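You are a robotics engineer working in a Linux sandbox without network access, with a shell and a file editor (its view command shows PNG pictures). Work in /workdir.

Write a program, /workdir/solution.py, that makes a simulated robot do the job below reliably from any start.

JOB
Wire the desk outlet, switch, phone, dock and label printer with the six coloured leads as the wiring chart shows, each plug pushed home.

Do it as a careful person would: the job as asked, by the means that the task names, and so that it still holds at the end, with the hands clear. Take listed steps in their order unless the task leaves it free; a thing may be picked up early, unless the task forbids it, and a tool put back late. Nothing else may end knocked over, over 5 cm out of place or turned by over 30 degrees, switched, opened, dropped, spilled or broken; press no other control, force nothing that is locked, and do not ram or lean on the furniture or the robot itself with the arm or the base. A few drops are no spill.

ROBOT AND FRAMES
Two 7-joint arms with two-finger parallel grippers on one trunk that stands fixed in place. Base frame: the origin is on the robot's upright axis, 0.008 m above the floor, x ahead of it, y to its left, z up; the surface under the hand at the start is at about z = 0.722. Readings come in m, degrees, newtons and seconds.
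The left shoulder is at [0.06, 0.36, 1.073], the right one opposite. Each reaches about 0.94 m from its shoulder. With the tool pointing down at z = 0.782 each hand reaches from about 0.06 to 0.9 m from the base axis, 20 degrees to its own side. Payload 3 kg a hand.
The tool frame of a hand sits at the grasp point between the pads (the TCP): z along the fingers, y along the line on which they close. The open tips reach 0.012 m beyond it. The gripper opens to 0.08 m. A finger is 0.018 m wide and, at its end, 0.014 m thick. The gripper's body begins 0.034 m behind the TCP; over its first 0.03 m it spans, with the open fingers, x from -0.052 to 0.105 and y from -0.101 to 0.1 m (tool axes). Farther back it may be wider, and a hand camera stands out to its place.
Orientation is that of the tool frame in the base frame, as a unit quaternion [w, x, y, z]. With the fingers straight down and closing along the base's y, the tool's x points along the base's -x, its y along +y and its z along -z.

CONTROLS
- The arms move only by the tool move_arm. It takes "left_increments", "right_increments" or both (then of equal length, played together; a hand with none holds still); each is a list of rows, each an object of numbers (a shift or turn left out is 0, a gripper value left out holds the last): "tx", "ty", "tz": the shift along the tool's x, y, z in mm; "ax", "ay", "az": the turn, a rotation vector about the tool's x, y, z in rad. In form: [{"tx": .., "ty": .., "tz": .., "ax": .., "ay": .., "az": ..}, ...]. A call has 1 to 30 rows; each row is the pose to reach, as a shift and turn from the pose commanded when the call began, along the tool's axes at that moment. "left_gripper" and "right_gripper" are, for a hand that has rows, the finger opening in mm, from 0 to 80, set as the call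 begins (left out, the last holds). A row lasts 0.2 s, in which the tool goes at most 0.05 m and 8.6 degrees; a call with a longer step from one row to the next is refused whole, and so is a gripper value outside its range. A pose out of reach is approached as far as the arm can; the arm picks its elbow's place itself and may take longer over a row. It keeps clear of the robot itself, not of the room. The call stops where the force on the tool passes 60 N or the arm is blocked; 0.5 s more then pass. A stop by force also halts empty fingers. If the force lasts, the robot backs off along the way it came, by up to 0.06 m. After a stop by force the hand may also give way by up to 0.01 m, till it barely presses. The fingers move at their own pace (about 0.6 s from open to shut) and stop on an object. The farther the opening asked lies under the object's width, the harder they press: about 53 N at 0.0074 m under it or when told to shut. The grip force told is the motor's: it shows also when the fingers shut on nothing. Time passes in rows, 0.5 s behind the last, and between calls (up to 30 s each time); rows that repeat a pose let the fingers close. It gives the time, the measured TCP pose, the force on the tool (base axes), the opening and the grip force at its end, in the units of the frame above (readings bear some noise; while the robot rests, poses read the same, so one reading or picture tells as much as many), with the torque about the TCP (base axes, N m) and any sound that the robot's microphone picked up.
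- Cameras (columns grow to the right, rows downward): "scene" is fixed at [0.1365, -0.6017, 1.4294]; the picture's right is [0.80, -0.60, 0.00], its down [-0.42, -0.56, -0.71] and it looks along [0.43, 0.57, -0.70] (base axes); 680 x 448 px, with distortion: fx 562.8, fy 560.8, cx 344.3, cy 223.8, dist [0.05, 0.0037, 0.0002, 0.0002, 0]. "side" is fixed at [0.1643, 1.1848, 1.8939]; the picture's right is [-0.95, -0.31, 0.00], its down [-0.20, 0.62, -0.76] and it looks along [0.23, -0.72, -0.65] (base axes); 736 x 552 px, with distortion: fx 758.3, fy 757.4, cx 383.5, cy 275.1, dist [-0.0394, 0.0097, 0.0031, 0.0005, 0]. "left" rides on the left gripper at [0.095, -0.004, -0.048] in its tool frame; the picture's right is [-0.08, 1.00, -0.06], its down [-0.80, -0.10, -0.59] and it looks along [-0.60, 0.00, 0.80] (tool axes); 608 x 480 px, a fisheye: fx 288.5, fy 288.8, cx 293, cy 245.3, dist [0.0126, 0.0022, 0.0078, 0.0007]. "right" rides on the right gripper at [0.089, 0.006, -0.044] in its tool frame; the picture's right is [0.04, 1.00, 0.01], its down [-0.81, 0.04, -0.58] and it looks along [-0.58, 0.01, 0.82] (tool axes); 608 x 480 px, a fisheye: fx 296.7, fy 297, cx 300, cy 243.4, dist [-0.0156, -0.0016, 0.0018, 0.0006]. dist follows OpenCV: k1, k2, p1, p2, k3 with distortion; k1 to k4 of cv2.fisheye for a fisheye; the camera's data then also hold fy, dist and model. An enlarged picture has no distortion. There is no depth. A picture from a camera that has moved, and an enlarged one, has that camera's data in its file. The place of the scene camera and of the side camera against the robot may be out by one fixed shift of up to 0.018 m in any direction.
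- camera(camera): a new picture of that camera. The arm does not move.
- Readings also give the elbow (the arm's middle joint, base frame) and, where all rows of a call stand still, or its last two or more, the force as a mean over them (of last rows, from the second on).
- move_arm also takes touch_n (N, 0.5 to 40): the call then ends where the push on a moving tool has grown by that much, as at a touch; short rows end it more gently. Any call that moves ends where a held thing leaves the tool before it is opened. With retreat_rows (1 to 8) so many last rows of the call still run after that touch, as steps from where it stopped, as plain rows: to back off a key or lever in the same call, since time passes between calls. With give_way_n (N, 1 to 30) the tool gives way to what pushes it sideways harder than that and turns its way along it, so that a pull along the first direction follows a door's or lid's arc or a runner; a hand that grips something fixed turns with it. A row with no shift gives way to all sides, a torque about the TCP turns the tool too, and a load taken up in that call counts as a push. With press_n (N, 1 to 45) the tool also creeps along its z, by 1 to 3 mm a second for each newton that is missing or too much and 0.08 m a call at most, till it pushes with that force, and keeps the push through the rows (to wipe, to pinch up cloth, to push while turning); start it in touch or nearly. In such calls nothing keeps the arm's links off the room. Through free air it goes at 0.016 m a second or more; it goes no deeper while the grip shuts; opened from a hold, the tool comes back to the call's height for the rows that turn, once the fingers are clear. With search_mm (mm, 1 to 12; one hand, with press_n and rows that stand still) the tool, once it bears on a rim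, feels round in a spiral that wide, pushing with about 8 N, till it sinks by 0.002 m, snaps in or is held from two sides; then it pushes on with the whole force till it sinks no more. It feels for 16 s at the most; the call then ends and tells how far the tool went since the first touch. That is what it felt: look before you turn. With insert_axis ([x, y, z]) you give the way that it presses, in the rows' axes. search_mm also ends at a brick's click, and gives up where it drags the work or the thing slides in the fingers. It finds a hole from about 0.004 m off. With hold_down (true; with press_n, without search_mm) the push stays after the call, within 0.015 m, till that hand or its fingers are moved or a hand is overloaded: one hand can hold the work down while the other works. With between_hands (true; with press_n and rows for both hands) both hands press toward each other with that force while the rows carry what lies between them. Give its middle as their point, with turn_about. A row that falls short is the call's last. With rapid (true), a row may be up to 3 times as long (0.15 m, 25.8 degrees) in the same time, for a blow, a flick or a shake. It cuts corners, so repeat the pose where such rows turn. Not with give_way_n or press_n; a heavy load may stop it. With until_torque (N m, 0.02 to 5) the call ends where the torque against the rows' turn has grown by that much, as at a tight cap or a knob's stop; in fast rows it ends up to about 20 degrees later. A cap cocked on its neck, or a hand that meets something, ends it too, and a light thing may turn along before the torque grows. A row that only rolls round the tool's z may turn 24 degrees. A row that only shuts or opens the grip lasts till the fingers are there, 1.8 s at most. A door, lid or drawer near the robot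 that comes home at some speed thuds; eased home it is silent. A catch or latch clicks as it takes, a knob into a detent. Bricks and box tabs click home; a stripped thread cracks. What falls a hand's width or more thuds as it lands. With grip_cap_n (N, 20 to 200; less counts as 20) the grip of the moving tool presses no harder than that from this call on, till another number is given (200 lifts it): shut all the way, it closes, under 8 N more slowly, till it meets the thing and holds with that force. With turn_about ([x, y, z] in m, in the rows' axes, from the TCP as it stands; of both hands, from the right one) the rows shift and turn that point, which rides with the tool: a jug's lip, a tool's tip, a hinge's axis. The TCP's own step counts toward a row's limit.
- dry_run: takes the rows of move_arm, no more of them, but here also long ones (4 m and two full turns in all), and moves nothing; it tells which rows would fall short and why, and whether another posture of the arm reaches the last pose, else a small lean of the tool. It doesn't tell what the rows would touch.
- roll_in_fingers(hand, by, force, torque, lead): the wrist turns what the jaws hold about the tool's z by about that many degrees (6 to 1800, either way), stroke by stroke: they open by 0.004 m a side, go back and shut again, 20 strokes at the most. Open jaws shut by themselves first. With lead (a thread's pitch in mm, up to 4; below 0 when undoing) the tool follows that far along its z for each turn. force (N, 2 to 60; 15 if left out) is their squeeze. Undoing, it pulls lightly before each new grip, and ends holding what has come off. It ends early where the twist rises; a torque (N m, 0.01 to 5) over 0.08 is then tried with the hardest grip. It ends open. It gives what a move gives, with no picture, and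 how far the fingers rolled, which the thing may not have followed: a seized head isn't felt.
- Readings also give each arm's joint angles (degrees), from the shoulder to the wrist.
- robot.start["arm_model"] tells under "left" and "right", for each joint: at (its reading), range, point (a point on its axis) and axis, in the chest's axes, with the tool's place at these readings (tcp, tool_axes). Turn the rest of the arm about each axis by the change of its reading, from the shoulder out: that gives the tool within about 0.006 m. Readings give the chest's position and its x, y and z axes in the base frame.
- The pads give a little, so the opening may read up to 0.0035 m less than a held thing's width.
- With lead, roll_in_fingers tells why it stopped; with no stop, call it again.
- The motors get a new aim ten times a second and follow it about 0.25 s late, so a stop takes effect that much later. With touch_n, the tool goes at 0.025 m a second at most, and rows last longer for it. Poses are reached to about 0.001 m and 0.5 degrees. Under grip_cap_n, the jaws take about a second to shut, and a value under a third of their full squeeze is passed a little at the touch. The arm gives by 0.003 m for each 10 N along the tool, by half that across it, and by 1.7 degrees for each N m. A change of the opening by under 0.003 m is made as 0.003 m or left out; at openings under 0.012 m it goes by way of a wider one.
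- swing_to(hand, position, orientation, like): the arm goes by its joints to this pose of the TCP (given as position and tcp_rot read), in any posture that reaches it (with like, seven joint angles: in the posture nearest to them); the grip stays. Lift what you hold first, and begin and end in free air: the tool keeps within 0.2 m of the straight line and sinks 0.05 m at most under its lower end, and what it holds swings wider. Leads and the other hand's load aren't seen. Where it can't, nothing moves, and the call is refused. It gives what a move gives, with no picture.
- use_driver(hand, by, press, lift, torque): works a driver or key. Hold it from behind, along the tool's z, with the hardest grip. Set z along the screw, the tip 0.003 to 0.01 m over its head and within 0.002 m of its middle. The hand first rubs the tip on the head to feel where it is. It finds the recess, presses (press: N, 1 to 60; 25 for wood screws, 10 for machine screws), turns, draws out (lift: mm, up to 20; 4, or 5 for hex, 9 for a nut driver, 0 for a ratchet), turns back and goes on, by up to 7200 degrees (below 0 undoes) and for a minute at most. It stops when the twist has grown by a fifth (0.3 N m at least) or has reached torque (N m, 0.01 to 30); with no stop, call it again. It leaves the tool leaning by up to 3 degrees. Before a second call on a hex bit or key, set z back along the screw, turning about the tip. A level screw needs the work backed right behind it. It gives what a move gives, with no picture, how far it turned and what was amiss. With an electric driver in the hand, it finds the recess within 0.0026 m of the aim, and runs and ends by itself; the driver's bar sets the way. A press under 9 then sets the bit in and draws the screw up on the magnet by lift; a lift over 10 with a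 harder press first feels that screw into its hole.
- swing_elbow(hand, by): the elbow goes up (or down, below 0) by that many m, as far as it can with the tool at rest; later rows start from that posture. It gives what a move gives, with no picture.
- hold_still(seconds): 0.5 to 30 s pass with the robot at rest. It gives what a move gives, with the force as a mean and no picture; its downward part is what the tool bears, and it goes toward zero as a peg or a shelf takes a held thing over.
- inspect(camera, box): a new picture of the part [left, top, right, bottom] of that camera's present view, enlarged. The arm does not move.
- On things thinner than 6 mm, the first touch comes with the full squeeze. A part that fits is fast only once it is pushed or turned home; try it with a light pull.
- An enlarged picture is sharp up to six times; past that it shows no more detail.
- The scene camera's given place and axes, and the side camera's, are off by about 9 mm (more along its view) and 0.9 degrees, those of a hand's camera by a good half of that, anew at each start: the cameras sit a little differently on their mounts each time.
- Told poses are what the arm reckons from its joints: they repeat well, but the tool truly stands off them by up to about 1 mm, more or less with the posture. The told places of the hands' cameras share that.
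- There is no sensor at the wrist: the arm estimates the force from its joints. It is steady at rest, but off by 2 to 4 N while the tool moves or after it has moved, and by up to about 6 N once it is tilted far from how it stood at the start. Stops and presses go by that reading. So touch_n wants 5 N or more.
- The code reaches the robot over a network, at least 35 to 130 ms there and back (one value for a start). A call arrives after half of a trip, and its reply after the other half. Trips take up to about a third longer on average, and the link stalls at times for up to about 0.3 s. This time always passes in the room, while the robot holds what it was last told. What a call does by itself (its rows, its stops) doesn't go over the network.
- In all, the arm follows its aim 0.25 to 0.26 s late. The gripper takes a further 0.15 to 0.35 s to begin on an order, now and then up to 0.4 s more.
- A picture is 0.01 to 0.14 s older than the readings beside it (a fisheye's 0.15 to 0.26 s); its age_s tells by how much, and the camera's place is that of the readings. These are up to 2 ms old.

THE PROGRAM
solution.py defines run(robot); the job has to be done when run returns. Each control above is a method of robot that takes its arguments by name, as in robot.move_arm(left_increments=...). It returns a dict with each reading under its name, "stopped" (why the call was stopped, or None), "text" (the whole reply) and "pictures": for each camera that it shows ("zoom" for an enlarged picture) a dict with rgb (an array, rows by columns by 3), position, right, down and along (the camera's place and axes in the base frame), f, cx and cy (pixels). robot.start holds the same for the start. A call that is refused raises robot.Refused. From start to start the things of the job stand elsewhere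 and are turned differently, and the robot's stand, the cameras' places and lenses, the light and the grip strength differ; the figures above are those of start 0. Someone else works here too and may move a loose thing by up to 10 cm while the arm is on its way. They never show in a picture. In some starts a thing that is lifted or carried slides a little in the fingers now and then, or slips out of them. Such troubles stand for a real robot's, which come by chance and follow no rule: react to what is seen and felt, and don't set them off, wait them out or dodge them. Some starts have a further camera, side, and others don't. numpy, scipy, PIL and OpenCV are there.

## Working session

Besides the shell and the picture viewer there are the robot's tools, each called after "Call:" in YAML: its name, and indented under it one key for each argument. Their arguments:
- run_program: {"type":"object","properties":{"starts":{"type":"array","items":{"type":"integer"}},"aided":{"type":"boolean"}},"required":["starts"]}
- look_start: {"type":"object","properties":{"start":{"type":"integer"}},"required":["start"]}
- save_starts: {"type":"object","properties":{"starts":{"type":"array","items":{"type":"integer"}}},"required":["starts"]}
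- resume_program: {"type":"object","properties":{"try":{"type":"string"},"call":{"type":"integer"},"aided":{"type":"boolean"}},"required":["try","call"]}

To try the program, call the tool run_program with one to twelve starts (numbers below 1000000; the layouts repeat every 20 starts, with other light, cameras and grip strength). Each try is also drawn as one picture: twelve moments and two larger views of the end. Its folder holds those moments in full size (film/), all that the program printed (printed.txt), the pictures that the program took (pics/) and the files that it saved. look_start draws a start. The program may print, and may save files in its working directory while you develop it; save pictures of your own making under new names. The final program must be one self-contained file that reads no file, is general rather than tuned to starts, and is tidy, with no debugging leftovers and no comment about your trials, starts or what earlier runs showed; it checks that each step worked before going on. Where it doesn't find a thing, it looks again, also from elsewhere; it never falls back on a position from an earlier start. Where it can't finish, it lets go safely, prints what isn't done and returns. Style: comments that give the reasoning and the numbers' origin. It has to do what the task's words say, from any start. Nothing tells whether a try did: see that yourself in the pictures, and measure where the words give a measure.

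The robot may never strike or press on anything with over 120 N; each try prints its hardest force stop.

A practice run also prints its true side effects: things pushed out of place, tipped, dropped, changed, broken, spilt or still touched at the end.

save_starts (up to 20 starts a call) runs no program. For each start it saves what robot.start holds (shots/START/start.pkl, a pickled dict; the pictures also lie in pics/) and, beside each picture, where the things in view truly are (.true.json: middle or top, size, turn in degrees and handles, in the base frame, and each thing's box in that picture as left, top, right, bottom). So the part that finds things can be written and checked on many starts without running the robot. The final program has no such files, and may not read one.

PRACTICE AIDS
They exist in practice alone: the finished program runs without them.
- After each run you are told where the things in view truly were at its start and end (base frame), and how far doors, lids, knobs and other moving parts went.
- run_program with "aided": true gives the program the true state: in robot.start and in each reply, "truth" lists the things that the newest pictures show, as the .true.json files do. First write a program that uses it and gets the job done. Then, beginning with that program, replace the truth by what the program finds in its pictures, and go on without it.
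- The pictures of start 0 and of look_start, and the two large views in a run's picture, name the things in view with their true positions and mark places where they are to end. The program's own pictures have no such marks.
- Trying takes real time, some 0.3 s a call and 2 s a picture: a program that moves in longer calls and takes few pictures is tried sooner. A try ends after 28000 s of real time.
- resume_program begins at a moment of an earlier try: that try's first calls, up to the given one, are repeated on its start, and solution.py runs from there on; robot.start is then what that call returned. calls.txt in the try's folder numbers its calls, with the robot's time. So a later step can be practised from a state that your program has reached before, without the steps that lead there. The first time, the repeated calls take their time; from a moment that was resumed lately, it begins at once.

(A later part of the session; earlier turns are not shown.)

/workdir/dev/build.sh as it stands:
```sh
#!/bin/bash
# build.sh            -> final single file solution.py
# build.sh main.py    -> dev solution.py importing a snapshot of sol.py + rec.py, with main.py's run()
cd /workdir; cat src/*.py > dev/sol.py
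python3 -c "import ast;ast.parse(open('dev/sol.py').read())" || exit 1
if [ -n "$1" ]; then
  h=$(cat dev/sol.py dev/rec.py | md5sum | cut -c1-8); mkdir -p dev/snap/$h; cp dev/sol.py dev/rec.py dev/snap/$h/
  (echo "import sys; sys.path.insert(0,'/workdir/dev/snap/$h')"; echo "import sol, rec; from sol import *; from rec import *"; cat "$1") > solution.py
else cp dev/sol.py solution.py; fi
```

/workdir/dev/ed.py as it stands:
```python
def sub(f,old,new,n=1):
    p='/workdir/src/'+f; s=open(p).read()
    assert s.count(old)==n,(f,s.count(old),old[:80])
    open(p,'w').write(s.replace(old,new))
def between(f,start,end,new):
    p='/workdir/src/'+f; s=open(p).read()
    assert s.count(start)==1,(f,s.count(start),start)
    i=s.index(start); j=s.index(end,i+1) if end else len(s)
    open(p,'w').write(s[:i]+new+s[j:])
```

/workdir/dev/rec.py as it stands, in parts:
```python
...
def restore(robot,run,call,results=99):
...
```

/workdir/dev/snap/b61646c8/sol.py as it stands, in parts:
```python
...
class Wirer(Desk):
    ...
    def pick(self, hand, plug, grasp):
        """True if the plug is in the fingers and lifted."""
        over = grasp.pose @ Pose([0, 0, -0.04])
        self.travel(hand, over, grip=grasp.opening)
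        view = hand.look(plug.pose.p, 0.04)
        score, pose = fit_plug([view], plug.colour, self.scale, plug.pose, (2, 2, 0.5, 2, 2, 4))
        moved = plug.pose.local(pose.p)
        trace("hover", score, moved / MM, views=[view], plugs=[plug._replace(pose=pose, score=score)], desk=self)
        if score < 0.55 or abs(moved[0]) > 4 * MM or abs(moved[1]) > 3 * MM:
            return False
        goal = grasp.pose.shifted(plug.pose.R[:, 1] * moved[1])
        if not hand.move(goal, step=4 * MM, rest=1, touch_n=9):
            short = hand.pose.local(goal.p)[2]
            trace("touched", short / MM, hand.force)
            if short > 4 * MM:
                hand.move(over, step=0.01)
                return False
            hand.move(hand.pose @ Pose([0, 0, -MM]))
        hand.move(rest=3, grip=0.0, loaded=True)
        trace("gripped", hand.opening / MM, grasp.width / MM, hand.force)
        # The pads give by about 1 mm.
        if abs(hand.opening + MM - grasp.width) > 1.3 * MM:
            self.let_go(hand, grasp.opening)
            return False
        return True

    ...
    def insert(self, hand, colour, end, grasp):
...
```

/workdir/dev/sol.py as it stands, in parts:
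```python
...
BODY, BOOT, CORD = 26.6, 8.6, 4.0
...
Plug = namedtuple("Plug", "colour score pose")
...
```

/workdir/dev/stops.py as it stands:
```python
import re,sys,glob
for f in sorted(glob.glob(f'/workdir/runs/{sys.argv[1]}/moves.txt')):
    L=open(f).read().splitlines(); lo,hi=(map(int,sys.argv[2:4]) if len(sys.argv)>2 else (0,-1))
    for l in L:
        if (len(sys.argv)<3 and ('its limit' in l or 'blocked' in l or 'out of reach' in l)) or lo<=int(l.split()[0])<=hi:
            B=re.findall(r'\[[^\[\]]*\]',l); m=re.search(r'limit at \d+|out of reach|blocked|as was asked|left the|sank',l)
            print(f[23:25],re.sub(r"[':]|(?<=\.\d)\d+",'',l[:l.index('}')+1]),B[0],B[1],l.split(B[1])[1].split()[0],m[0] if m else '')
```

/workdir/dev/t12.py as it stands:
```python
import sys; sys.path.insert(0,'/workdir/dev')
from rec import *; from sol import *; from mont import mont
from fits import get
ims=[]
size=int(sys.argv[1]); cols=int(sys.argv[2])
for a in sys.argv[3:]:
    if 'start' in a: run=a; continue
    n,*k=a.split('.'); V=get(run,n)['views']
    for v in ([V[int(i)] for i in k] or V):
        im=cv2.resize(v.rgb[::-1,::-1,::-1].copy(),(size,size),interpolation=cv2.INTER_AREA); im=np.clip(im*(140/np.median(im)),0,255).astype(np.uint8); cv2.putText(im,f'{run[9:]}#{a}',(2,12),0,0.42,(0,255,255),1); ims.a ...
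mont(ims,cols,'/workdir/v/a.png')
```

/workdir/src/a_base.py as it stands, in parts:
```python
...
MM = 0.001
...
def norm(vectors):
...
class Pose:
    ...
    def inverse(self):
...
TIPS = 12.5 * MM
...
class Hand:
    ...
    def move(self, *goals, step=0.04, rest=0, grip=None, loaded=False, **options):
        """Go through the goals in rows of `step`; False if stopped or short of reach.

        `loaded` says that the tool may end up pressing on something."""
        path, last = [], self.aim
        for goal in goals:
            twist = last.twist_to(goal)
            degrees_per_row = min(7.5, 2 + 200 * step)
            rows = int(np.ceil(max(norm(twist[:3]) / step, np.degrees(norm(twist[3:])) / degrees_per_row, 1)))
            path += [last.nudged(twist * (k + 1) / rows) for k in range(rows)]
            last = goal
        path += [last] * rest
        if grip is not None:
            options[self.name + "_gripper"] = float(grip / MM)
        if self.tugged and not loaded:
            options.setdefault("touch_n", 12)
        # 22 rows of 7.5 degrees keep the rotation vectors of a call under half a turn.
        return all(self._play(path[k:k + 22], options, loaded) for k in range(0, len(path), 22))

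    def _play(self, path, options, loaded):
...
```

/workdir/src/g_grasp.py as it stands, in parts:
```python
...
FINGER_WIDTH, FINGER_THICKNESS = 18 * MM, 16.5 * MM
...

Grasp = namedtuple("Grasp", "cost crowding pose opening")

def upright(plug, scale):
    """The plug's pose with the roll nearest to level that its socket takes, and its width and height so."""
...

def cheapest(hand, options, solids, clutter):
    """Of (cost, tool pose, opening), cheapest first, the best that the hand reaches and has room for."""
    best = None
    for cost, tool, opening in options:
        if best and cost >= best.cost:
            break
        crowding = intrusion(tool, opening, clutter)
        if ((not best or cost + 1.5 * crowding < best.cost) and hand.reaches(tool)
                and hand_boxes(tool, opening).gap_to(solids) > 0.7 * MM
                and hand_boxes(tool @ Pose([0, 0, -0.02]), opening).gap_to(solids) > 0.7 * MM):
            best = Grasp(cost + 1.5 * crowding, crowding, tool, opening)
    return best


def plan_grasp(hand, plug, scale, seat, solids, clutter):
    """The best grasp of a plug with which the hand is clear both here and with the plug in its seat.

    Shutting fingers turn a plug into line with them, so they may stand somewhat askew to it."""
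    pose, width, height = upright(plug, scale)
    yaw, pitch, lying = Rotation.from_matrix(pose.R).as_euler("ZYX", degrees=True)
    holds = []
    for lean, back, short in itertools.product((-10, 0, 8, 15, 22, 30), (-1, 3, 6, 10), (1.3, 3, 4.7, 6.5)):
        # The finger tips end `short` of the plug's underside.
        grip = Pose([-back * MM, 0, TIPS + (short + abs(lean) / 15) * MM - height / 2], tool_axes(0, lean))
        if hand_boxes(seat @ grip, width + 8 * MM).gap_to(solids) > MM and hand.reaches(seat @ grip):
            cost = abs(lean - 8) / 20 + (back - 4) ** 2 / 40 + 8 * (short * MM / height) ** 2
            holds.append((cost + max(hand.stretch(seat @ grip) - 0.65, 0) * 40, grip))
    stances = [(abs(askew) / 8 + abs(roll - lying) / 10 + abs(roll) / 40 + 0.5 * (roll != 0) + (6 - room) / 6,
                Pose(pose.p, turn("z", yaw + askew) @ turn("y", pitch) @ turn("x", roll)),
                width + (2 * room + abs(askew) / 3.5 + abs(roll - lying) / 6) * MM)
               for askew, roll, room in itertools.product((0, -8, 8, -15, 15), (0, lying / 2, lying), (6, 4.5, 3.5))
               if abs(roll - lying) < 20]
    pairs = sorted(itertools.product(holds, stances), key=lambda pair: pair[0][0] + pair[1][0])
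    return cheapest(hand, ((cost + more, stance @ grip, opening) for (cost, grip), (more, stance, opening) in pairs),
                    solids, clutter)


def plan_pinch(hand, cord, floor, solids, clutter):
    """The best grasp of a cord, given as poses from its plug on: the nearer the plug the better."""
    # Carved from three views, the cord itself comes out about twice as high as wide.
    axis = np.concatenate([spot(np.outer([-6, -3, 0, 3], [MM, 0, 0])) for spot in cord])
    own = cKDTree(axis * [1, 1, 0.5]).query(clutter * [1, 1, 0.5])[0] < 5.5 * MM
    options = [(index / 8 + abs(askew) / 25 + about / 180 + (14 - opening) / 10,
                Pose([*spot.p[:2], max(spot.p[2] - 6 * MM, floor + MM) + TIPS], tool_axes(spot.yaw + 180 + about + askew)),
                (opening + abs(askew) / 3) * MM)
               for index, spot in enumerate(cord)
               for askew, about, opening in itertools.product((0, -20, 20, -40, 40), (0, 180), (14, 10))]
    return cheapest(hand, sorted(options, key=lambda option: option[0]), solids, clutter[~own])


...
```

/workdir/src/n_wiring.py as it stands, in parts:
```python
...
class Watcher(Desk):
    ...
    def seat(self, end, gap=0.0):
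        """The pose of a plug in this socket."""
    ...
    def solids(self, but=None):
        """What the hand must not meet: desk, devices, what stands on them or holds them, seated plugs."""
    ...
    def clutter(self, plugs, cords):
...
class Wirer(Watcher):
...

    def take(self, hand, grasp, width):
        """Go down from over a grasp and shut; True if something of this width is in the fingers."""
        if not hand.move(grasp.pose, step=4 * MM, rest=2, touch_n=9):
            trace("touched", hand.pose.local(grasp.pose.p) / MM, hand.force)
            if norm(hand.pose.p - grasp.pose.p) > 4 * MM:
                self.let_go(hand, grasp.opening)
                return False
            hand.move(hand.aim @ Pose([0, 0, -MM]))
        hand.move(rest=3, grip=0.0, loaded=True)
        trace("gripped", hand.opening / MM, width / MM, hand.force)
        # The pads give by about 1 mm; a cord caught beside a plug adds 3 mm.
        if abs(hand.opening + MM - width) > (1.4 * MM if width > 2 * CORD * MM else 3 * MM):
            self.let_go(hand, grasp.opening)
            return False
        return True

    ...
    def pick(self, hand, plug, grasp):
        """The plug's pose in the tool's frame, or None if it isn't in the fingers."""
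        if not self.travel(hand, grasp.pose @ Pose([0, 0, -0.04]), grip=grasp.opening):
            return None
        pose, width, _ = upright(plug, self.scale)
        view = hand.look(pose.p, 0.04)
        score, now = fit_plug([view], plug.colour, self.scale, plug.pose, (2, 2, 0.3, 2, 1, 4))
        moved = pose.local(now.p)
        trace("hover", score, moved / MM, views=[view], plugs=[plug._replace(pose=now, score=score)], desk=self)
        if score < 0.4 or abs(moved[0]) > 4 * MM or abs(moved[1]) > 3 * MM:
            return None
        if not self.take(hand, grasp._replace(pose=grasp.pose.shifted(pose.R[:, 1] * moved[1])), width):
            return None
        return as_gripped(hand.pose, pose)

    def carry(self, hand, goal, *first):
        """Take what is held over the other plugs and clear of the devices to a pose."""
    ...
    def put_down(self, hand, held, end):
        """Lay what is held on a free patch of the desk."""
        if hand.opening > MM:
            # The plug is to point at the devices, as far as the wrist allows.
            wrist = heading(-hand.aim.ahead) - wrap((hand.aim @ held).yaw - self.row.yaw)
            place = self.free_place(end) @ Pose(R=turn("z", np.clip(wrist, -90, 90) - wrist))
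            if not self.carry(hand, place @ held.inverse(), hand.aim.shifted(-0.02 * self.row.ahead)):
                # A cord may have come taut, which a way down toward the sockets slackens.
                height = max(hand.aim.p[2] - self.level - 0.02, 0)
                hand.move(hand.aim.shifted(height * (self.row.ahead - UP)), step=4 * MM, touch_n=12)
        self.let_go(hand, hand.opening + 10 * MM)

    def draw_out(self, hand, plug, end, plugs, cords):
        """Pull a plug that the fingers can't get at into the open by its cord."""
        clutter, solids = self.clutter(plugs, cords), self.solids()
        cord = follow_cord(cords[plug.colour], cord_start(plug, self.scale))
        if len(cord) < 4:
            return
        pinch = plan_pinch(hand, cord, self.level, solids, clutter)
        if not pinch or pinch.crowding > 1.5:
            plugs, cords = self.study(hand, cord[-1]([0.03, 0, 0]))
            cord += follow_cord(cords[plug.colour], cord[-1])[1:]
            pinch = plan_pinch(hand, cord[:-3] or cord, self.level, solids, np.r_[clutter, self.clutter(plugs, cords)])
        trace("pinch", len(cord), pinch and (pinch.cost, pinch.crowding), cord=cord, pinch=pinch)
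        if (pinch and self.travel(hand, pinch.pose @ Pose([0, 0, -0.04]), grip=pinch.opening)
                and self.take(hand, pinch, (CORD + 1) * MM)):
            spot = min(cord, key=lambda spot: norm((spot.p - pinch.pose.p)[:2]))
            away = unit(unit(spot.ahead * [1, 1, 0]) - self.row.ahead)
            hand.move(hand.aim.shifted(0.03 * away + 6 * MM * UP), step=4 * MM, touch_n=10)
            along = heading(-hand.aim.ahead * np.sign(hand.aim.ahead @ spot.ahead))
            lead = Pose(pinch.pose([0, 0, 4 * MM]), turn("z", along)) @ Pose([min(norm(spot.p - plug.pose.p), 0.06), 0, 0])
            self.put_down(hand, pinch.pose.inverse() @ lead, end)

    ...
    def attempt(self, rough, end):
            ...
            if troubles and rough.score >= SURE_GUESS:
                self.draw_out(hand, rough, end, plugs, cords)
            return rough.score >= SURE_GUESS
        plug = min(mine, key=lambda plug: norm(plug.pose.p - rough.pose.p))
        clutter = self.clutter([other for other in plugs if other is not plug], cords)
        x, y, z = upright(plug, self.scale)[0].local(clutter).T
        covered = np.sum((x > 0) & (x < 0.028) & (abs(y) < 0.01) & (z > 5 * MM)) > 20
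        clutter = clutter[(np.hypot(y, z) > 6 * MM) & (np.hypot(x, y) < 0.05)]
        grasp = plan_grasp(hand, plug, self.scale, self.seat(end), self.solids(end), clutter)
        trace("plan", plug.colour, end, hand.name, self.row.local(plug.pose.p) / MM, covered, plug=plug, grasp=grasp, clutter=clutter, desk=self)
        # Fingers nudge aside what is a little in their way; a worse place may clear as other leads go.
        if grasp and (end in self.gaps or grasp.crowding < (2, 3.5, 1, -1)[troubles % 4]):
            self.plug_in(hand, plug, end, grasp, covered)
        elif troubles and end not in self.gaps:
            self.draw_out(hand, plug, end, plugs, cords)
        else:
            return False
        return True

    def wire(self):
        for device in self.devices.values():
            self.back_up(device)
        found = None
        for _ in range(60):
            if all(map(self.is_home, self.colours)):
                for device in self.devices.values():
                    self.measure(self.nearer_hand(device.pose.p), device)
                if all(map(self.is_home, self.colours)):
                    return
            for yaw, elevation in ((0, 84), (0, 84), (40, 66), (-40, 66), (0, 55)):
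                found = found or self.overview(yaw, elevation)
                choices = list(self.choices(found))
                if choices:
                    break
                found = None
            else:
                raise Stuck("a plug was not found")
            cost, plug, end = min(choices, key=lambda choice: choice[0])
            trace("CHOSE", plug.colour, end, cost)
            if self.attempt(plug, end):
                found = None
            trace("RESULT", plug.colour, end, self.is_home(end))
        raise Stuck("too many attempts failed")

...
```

View /workdir/runs/023_start57/film.png

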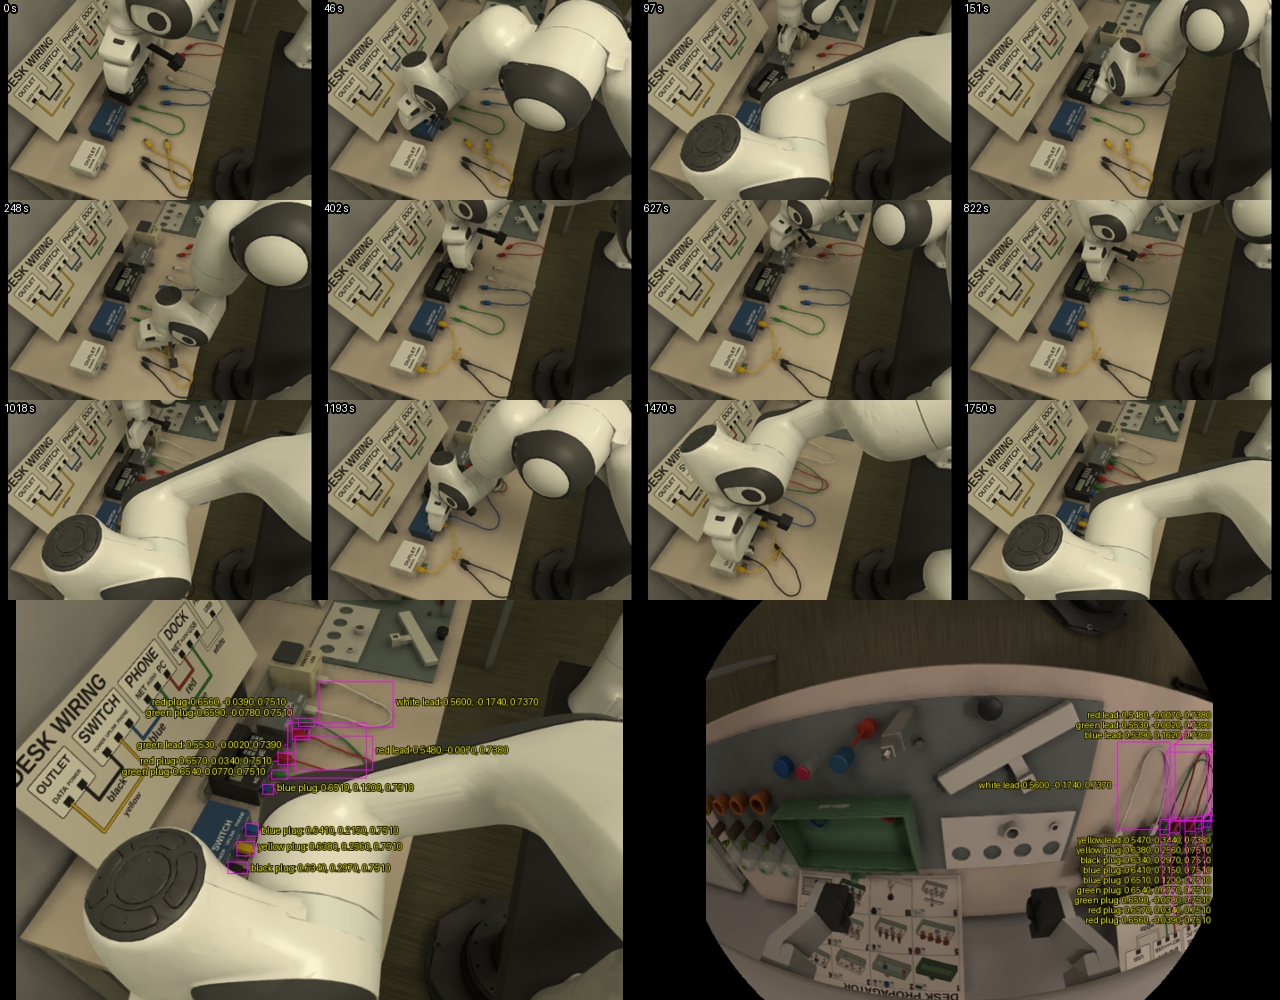

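```bash
cd /workdir && grep -E "hover|held" runs/023_start57/log.txt | head -4 | cut -c1-80; grep -E "hover|held" runs/021_start43/log.txt | tail -4 | cut -c1-80; python3 dev/t12.py 330 4 023_start57 10 11 17 18 021_start43 112 113 119 120 2>&1 | tail -3
```

```text
134|205s hover 0.83 [1.3 -0.1 -0.3] #10
140|236s held 0.63 #11
177|319s hover 0.83 [1.4 0.7 -0.4] #17
183|347s held 0.57 #18
658|1410s hover 0.68 [0.5 -0.2 -0.1] #112
664|1462s held 0.65 #113
695|1517s hover 0.83 [2.0 0.6 -0.2] #119
701|1551s held 0.53 #120
```

View /workdir/v/a.png

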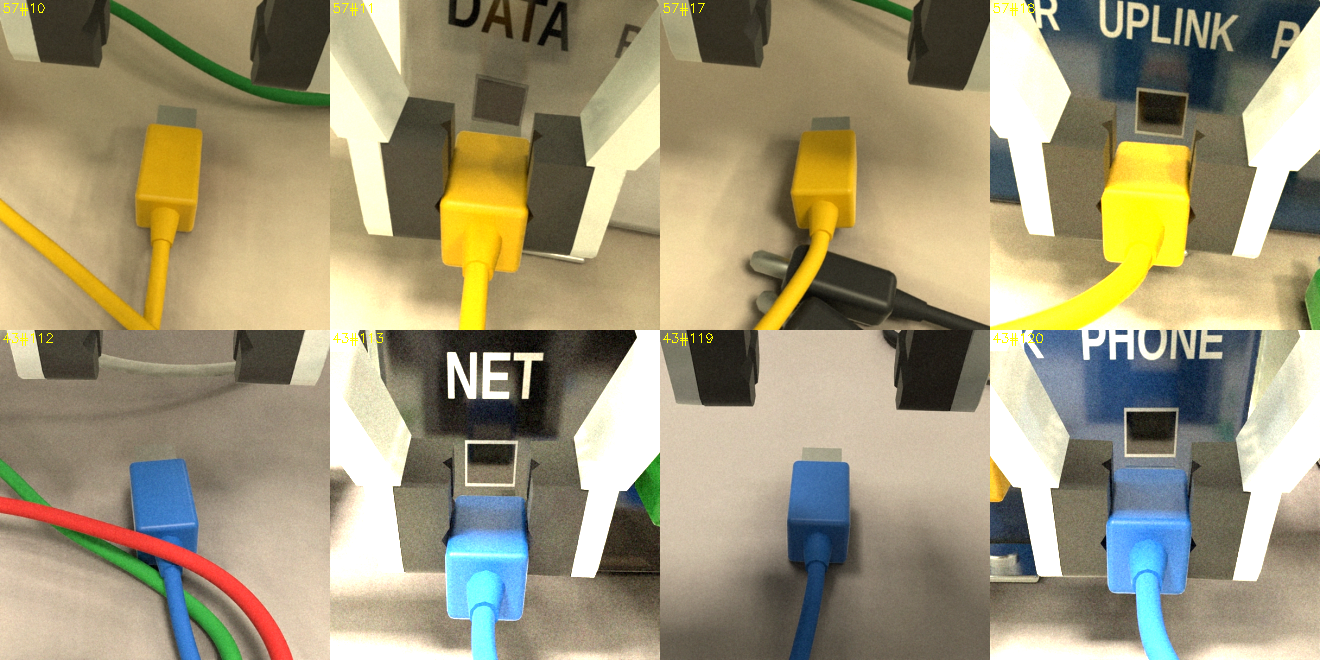

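```bash
cd /workdir && python3 dev/stops.py 023_start69 762 770;  python3 dev/stops.py 023_start69 786 798; python3 dev/t12.py 330 4 023_start72 84.0 123.0 127.0 133.0 139.0 145.0 023_start69 120.0 125.0 2>&1 | tail -3; grep -E "^7(5[0-9]|6[0-9]|7[0-3])\|" runs/023_start72/log.txt | cut -c1-170
```

```text
69 762 left 20 {touch_n 10} [0.4235, 0.1394, 0.7731] [0.3, 1.7, 1.7] 0.0139 
69 763 left 12 {touch_n 9} [0.4229, 0.1394, 0.7332] [-0.3, -0.2, 2.2] 0.0139 
69 764 left 3 {left_gripper 0.0} [0.423, 0.1394, 0.7332] [-0.1, -0.1, 2.3] 0.0029 
69 765 left 8 {touch_n 10} [0.393, 0.1408, 0.7393] [0.0, -0.8, -1.0] 0.0029 
69 766 left 22 {touch_n 12} [0.3661, 0.1003, 0.7798] [0.2, 0.7, 1.2] 0.0029 
69 767 left 22 {touch_n 12} [0.3546, 0.0366, 0.7359] [-0.7, 0.3, 1.9] 0.0029 
69 768 left 4 {touch_n 12} [0.3544, 0.0371, 0.7329] [0.2, -0.9, 1.0] 0.0029 limit at 60
69 769 left 1 {touch_n 12} [0.3543, 0.037, 0.733] [0.5, -0.6, 0.7] 0.0029 
69 770 left 3 {left_gripper 12.9} [0.3543, 0.037, 0.7331] [0.0, -0.7, 0.5] 0.013 
69 786 right 2 {right_gripper 24.4} [0.4548, 0.0881, 0.8548] [0.0, 0.5, -2.1] 0.0242 
69 787 right 20 {touch_n 10} [0.4549, 0.0888, 0.7739] [0.0, 0.9, -1.0] 0.0242 
69 789 right 12 {touch_n 9} [0.4581, 0.0926, 0.7343] [-1.2, 2.1, -2.1] 0.0242 
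69 790 right 3 {right_gripper 0.0} [0.458, 0.0926, 0.7342] [-1.2, 2.1, -2.1] 0.011 
69 791 right 22 {touch_n 12} [0.4832, 0.0379, 0.7804] [-0.5, 2.3, -2.2] 0.011 
69 792 right 22 {touch_n 12} [0.5096, -0.0046, 0.7805] [3.1, 8.9, -2.5] 0.011 as was asked
69 793 right 22 {touch_n 12} [0.491, 0.001, 0.7867] [3.6, 10.1, -4.1] 0.011 as was asked
69 794 right 17 {touch_n 12} [0.5347, -0.0014, 0.742] [-2.9, 0.7, -2.2] 0.011 
69 795 right 3 {right_gripper 20.9} [0.5354, -0.0013, 0.7414] [-1.3, 1.6, -0.3] 0.0211 
69 796 right 5 {touch_n 10} [0.5294, -0.0036, 0.7863] [-0.1, 0.8, -2.9] 0.0211 
69 797 right 7 {touch_n 8} [0.5287, -0.0029, 0.8542] [-1.1, 0.6, -2.6] 0.0211 
69 798 right 10 {right_gripper 80.0} [0.5833, -0.0931, 0.8715] [-0.8, 2.1, -3.7] 0.0797 
754|1759s study #110 gre0.68[-104,-37,8]
754|1759s plan green ('PHONE', 1) right [-104.0 -36.7 8.1] False #111 ypr[85.5 13.6 -6.1] cost 1.4 crowd 0.0 lean 8 grip[1.0 -0.0 9.3] open 23 stance[85.5 13.6 -6.1]
757|1764s hover 0.73 [0.2 -0.4 -0.2] #112
759|1768s gripped 10.30 11.11 [1.7 -0.7 1.1] 
762|1787s carried True [0.6 0.5 -0.7] 10.30 None 
763|1789s fits 0.59 [-0.5 0.3 0.1 -1.5 -1.1 0.1] 0.79 [-2.8 0.2 0.6 -2.4 -2.1 0.4] 
763|1789s held 0.79 #113
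763|1789s mouth [0.0 -0.1 0.9] 
765|1799s carried True [2.4 -0.8 0.9] 10.30 None 
772|1808s measure PHONE right [3.4 -194.2 -1.2] -1.72 0 0.80 [-0.3 0.1 0.6] 2 0.80 [-0.0 0.1 0.2] 1 0.09 [-1.6 0.4 0.1] #114
772|1808s RESULT green ('PHONE', 1) False 
```

View /workdir/v/a.png

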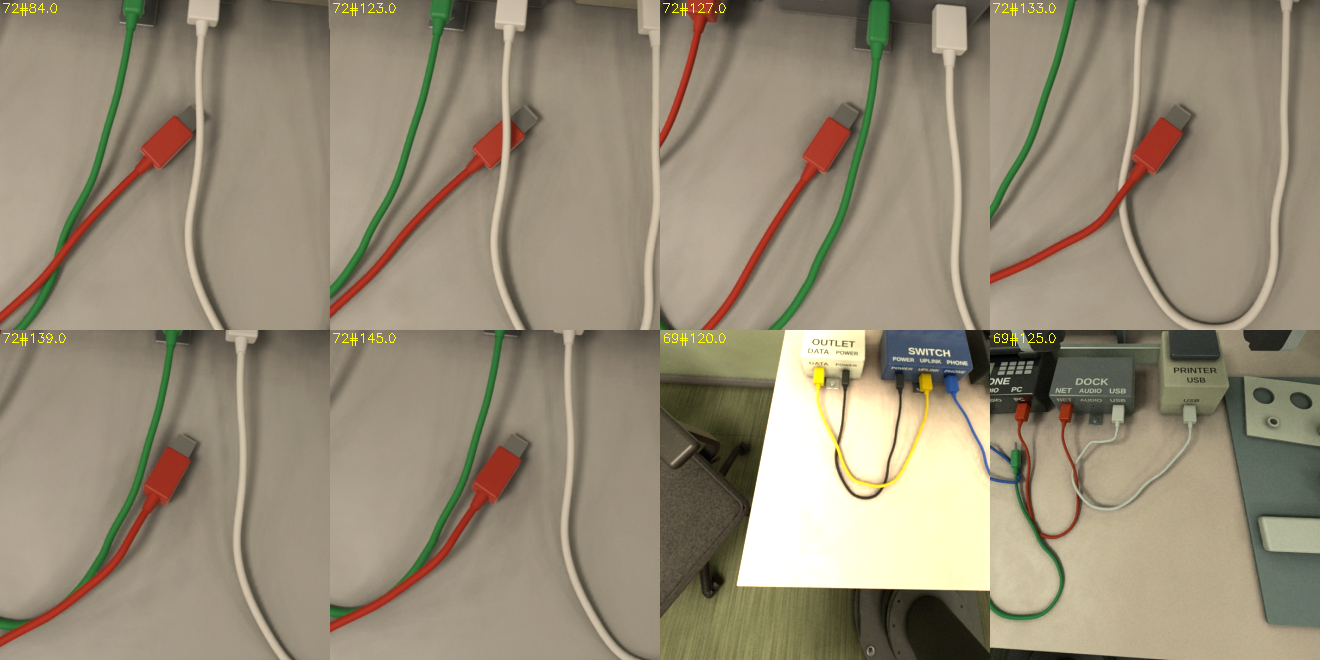

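```bash
cd /workdir && cat > /tmp/e.py <<'E'
import sys; sys.path.insert(0,'dev')
from ed import *
sub('a_base.py','''        return all(self._play(path[k:k + 22], options, loaded) for k in range(0, len(path), 22))
''','''        touch, first_force = options.get("touch_n"), self.force
        for k in range(0, len(path), 22):
            if touch:
                # Each call counts its touch from the force at its own start.
                options["touch_n"] = float(max(touch - max(norm(self.force - first_force) - 3, 0), 5))
            if not self._play(path[k:k + 22], options, loaded):
                return False
        return True
''')
sub('g_grasp.py','''"cost crowding pose opening")''','''"cost crowding pose opening width")''')
sub('g_grasp.py','''def cheapest(hand, options, solids, clutter):''','''def cheapest(hand, options, width, solids, clutter):''')
sub('g_grasp.py','''crowding, tool, opening)
''','''crowding, tool, opening, width)
''')
sub('g_grasp.py','''def plan_grasp(hand, plug, scale, seat, solids, clutter):''','''def plan_grasp(hand, plug, scale, seat, solids, clutter, by_boot=False):''')
sub('g_grasp.py','''somewhat askew to it."""
    pose, width, height = upright(plug, scale)
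    holds = []
    for lean, back, short in itertools.product((-10, 0, 8, 15, 22, 30), (-1, 3, 6, 10), (1.3, 3, 4.7, 6.5)):''','''somewhat askew to it.
    Fingers that hold the boot bear on the body's back, so that it can't slip when pushed."""
    pose, width, height = upright(plug, scale)
    holds, backs = [], (-1, 3, 6, 10)
    if by_boot:
        width, backs = (CORD + 1) * MM, [(BODY * scale + FINGER_WIDTH / MM) / 2 + 1.5]
    for lean, back, short in itertools.product((-10, 0, 8, 15, 22, 30), backs, (1.3, 3, 4.7, 6.5)):''')
sub('g_grasp.py','''in pairs),
                    solids, clutter)''','''in pairs),
                    width, solids, clutter)''')
sub('g_grasp.py','''option[0]), solids, clutter[~own])''','''option[0]), (CORD + 1) * MM, solids, clutter[~own])''')
sub('n_wiring.py','''    def take(self, hand, grasp, width):
        """Go down from over a grasp and shut; True if something of this width is in the fingers."""''','''    def take(self, hand, grasp):
        """Go down from over a grasp and shut; True if something of its width is in the fingers."""''')
sub('n_wiring.py','''hand.opening / MM, width / MM''','''hand.opening / MM, grasp.width / MM''')
sub('n_wiring.py','''        if abs(hand.opening + MM - width) > (1.4 * MM if width > 2 * CORD * MM else 3 * MM):''','''        if abs(hand.opening + MM - grasp.width) > (1.4 * MM if grasp.width > 2 * CORD * MM else 3 * MM):''')
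sub('n_wiring.py','''        pose, width, _ = upright(plug, self.scale)
''','''        pose = upright(plug, self.scale)[0]
''')
sub('n_wiring.py','''moved[1])), width):''','''moved[1]))):''')
sub('n_wiring.py','''self.take(hand, pinch, (CORD + 1) * MM)''','''self.take(hand, pinch)''')
sub('n_wiring.py','''            if not self.carry(hand, place @ held.inverse(), hand''','''            goal = place @ held.inverse()
            goal.p[2] = max(goal.p[2], self.level + TIPS + 4 * MM)
            if not self.carry(hand, goal, hand''')
sub('n_wiring.py','''self.solids(end), clutter)
''','''self.solids(end), clutter,
                           by_boot=end in self.gaps and troubles % 2 == 1)
''')
sub('n_wiring.py','''(2, 3.5, 1, -1)[troubles % 4]''','''(2, 3.5, 1, 5.5, -1)[troubles % 5]''')
sub('n_wiring.py','''range(60)''','''range(80)''')
E
python3 /tmp/e.py 2>&1 | tail; grep -n "CHOSE.* -5" runs/023_start{54,72}/log.txt runs/017_start28/log.txt; cat > dev/m_probe.py <<'E'
def run(robot):
    w=restore(robot,'017_start28',639,1); end=('DOCK',1)
    w.setbacks=[Plug('green',1.0,w.seat(end,w.gaps[end]))]
    try: w.wire()
    except Stuck as e: print('STUCK',e)
    print('home',sum(map(w.is_home,w.colours)))
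E
dev/build.sh dev/m_probe.py
```

```text
        ^^^^^^^^^^^^^^^^^^^^^^^^^^^^^^^^^^^^^^^^^^
    ...<6 lines>...
            width, backs = (CORD + 1) * MM, [(BODY * scale + FINGER_WIDTH / MM) / 2 + 1.5]
            ^^^^^^^^^^^^^^^^^^^^^^^^^^^^^^^^^^^^^^^^^^^^^^^^^^^^^^^^^^^^^^^^^^^^^^^^^^^^^^
        for lean, back, short in itertools.product((-10, 0, 8, 15, 22, 30), backs, (1.3, 3, 4.7, 6.5)):''')
        ^^^^^^^^^^^^^^^^^^^^^^^^^^^^^^^^^^^^^^^^^^^^^^^^^^^^^^^^^^^^^^^^^^^^^^^^^^^^^^^^^^^^^^^^^^^^^^^^^^^
  File "/workdir/dev/ed.py", line 3, in sub
    assert s.count(old)==n,(f,s.count(old),old[:80])
           ^^^^^^^^^^^^^^^
AssertionError: ('g_grasp.py', 0, 'somewhat askew to it."""\n    pose, width, height = upright(plug, scale)\n    hold')
runs/023_start54/log.txt:153:478|1058s CHOSE white ('PRINTER', 0) -5 
runs/023_start72/log.txt:224:660|1529s CHOSE blue ('SWITCH', 2) -5 
runs/017_start28/log.txt:230:639|2437s CHOSE green ('DOCK', 1) -5 
```

```bash
cd /workdir && python3 - <<'E' 2>&1 | tail -5
s=open('/tmp/e.py').read()
i=s.index("sub('g_grasp.py','''somewhat askew")
s="import sys; sys.path.insert(0,'dev')\nfrom ed import *\n"+s[i:]
s=s.replace("    pose, width, height = upright(plug, scale)\n","    pose, width, height = upright(plug, scale)\n    yaw, pitch, lying = Rotation.from_matrix(pose.R).as_euler(\"ZYX\", degrees=True)\n")
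exec(s)
E
dev/build.sh dev/m_probe.py
```

```text
(no output)
```

Call:
resume_program:
  try: "017_start28"
  call: 639

```text
start 28: the program ran to its end; ended at 1685 s after 78 calls; force stops 0; side effects: none; picture: runs/024_start28/film.png
truly, at the start (base frame, m): yellow lead middle [0.566, 0.134, 0.739]; yellow plug middle [0.621, 0.232, 0.742], turned -45.0 degrees; yellow plug middle [0.689, 0.15, 0.742], turned -82.0 degrees; black lead middle [0.568, 0.335, 0.739]; black plug middle [0.665, 0.275, 0.741], turned -137.0 degrees; black plug middle [0.639, 0.27, 0.741], turned -108.0 degrees; blue lead middle [0.554, -0.022, 0.744]; blue plug middle [0.654, -0.024, 0.744], turned -100.0 degrees; blue plug middle [0.653, -0.057, 0.742], turned -98.0 degrees; green lead middle [0.556, 0.042, 0.74]; green plug middle [0.659, 0.111, 0.741], turned -53.0 degrees; green plug middle [0.661, 0.023, 0.741], turned -82.0 degrees; red lead middle [0.611, -0.261, 0.739]; red plug middle [0.731, -0.28, 0.742], turned -107.0 degrees; red plug middle [0.693, -0.318, 0.742], turned -119.0 degrees; white lead middle [0.587, -0.175, 0.738]
truly, at the end (base frame, m): yellow lead middle [0.652, 0.239, 0.752]; yellow plug middle [0.749, 0.331, 0.764], turned -87.0 degrees; yellow plug middle [0.758, 0.156, 0.764], turned -88.0 degrees; black lead middle [0.647, 0.236, 0.75]; black plug middle [0.749, 0.291, 0.765], turned -91.0 degrees; black plug middle [0.754, 0.197, 0.763], turned -87.0 degrees; blue lead middle [0.661, 0.068, 0.749]; blue plug middle [0.76, 0.115, 0.764], turned -87.0 degrees; blue plug middle [0.769, 0.037, 0.764], turned -88.0 degrees; green lead middle [0.671, -0.089, 0.752]; green plug middle [0.771, -0.006, 0.764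], turned -87.0 degrees; green plug middle [0.774, -0.178, 0.763], turned -88.0 degrees; red lead middle [0.666, -0.104, 0.749]; red plug middle [0.773, -0.049, 0.764], turned -87.0 degrees; red plug middle [0.772, -0.139, 0.764], turned -88.0 degrees; white lead middle [0.673, -0.263, 0.75]
STUCK enough
home 12
```

```bash
cd /workdir && grep -v -E " (scan|study) " runs/024_start28/log.txt | cut -c1-170 | tail -22
```

```text
648|1196s measure PHONE right [3.3 -161.4 -1.0] -0.21 0 0.79 [-0.4 -0.1 0.5] 2 0.76 [-0.2 0.3 0.6] 1 0.82 [-0.5 0.1 1.1] #1
652|1206s pushed PHONE False [-1.5 0.8 -1.7] 
667|1226s measure PHONE right [4.7 -160.6 -0.0] -0.33 0 0.80 [-0.4 -0.0 0.6] 2 0.81 [-0.2 0.2 0.3] 1 0.83 [-0.4 0.1 0.9] #2
671|1231s measure PRINTER right [5.5 -445.2 1.2] -0.52 0 0.89 [-0.3 -0.4 -1.0] #3
675|1236s pushed PRINTER True [-13.5 -1.6 0.6] 
681|1244s measure PRINTER right [5.5 -445.5 1.1] -0.54 0 0.89 [-0.3 -0.4 -1.0] #4
688|1252s CHOSE green ('DOCK', 1) -1 
693|1259s measure DOCK right [-0.1 -333.2 0.7] -0.37 0 0.83 [-0.4 0.2 0.1] 1 0.86 [-6.6 0.2 1.9] 2 0.93 [-0.3 0.0 0.1] #6
699|1268s plan green ('DOCK', 1) right [-19.7 -333.1 28.7] False #8 ypr[-0.4 0.0 0.0] cost 10.3 crowd 0.4 lean 8 grip[-23.5 0.0 9.3] open 17 stance[-0.4 0.0 0.0]
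702|1273s hover 0.82 [1.9 0.0 0.1] #9
704|1278s gripped 4.10 5.00 [-2.8 -1.5 2.1] 
705|1281s push 10 [-6.6 -0.9 -0.3] [-1.0 0.4 1.5] 0 
707|1290s push 28 [-1.9 0.1 -2.5] [0.0 0.7 1.1] 1 
710|1304s rock 25 [-1.6 0.2 -2.7] [-12.9 0.8 3.0] 1 
717|1314s measure DOCK right [0.2 -332.9 0.2] -0.36 0 0.84 [-0.5 0.4 0.1] 1 0.86 [-0.6 0.2 -0.5] 2 0.94 [-0.3 -0.0 0.0] #10
717|1314s RESULT green ('DOCK', 1) True 
```

```bash
cd /workdir && cat dev/build.sh && wc -l src/*.py
```

```text
#!/bin/bash
# build.sh            -> final single file solution.py
# build.sh main.py    -> dev solution.py importing a snapshot of sol.py + rec.py, with main.py's run()
cd /workdir; cat src/*.py > dev/sol.py
python3 -c "import ast;ast.parse(open('dev/sol.py').read())" || exit 1
if [ -n "$1" ]; then
  h=$(cat dev/sol.py dev/rec.py | md5sum | cut -c1-8); mkdir -p dev/snap/$h; cp dev/sol.py dev/rec.py dev/snap/$h/
  (echo "import sys; sys.path.insert(0,'/workdir/dev/snap/$h')"; echo "import sol, rec; from sol import *; from rec import *"; cat "$1") > solution.py
else cp dev/sol.py solution.py; fi
  332 src/a_base.py
  219 src/b_devices.py
   42 src/c_chart.py
  283 src/d_plugs.py
  139 src/g_grasp.py
  175 src/m_survey.py
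  475 src/n_wiring.py
 1665 total
```

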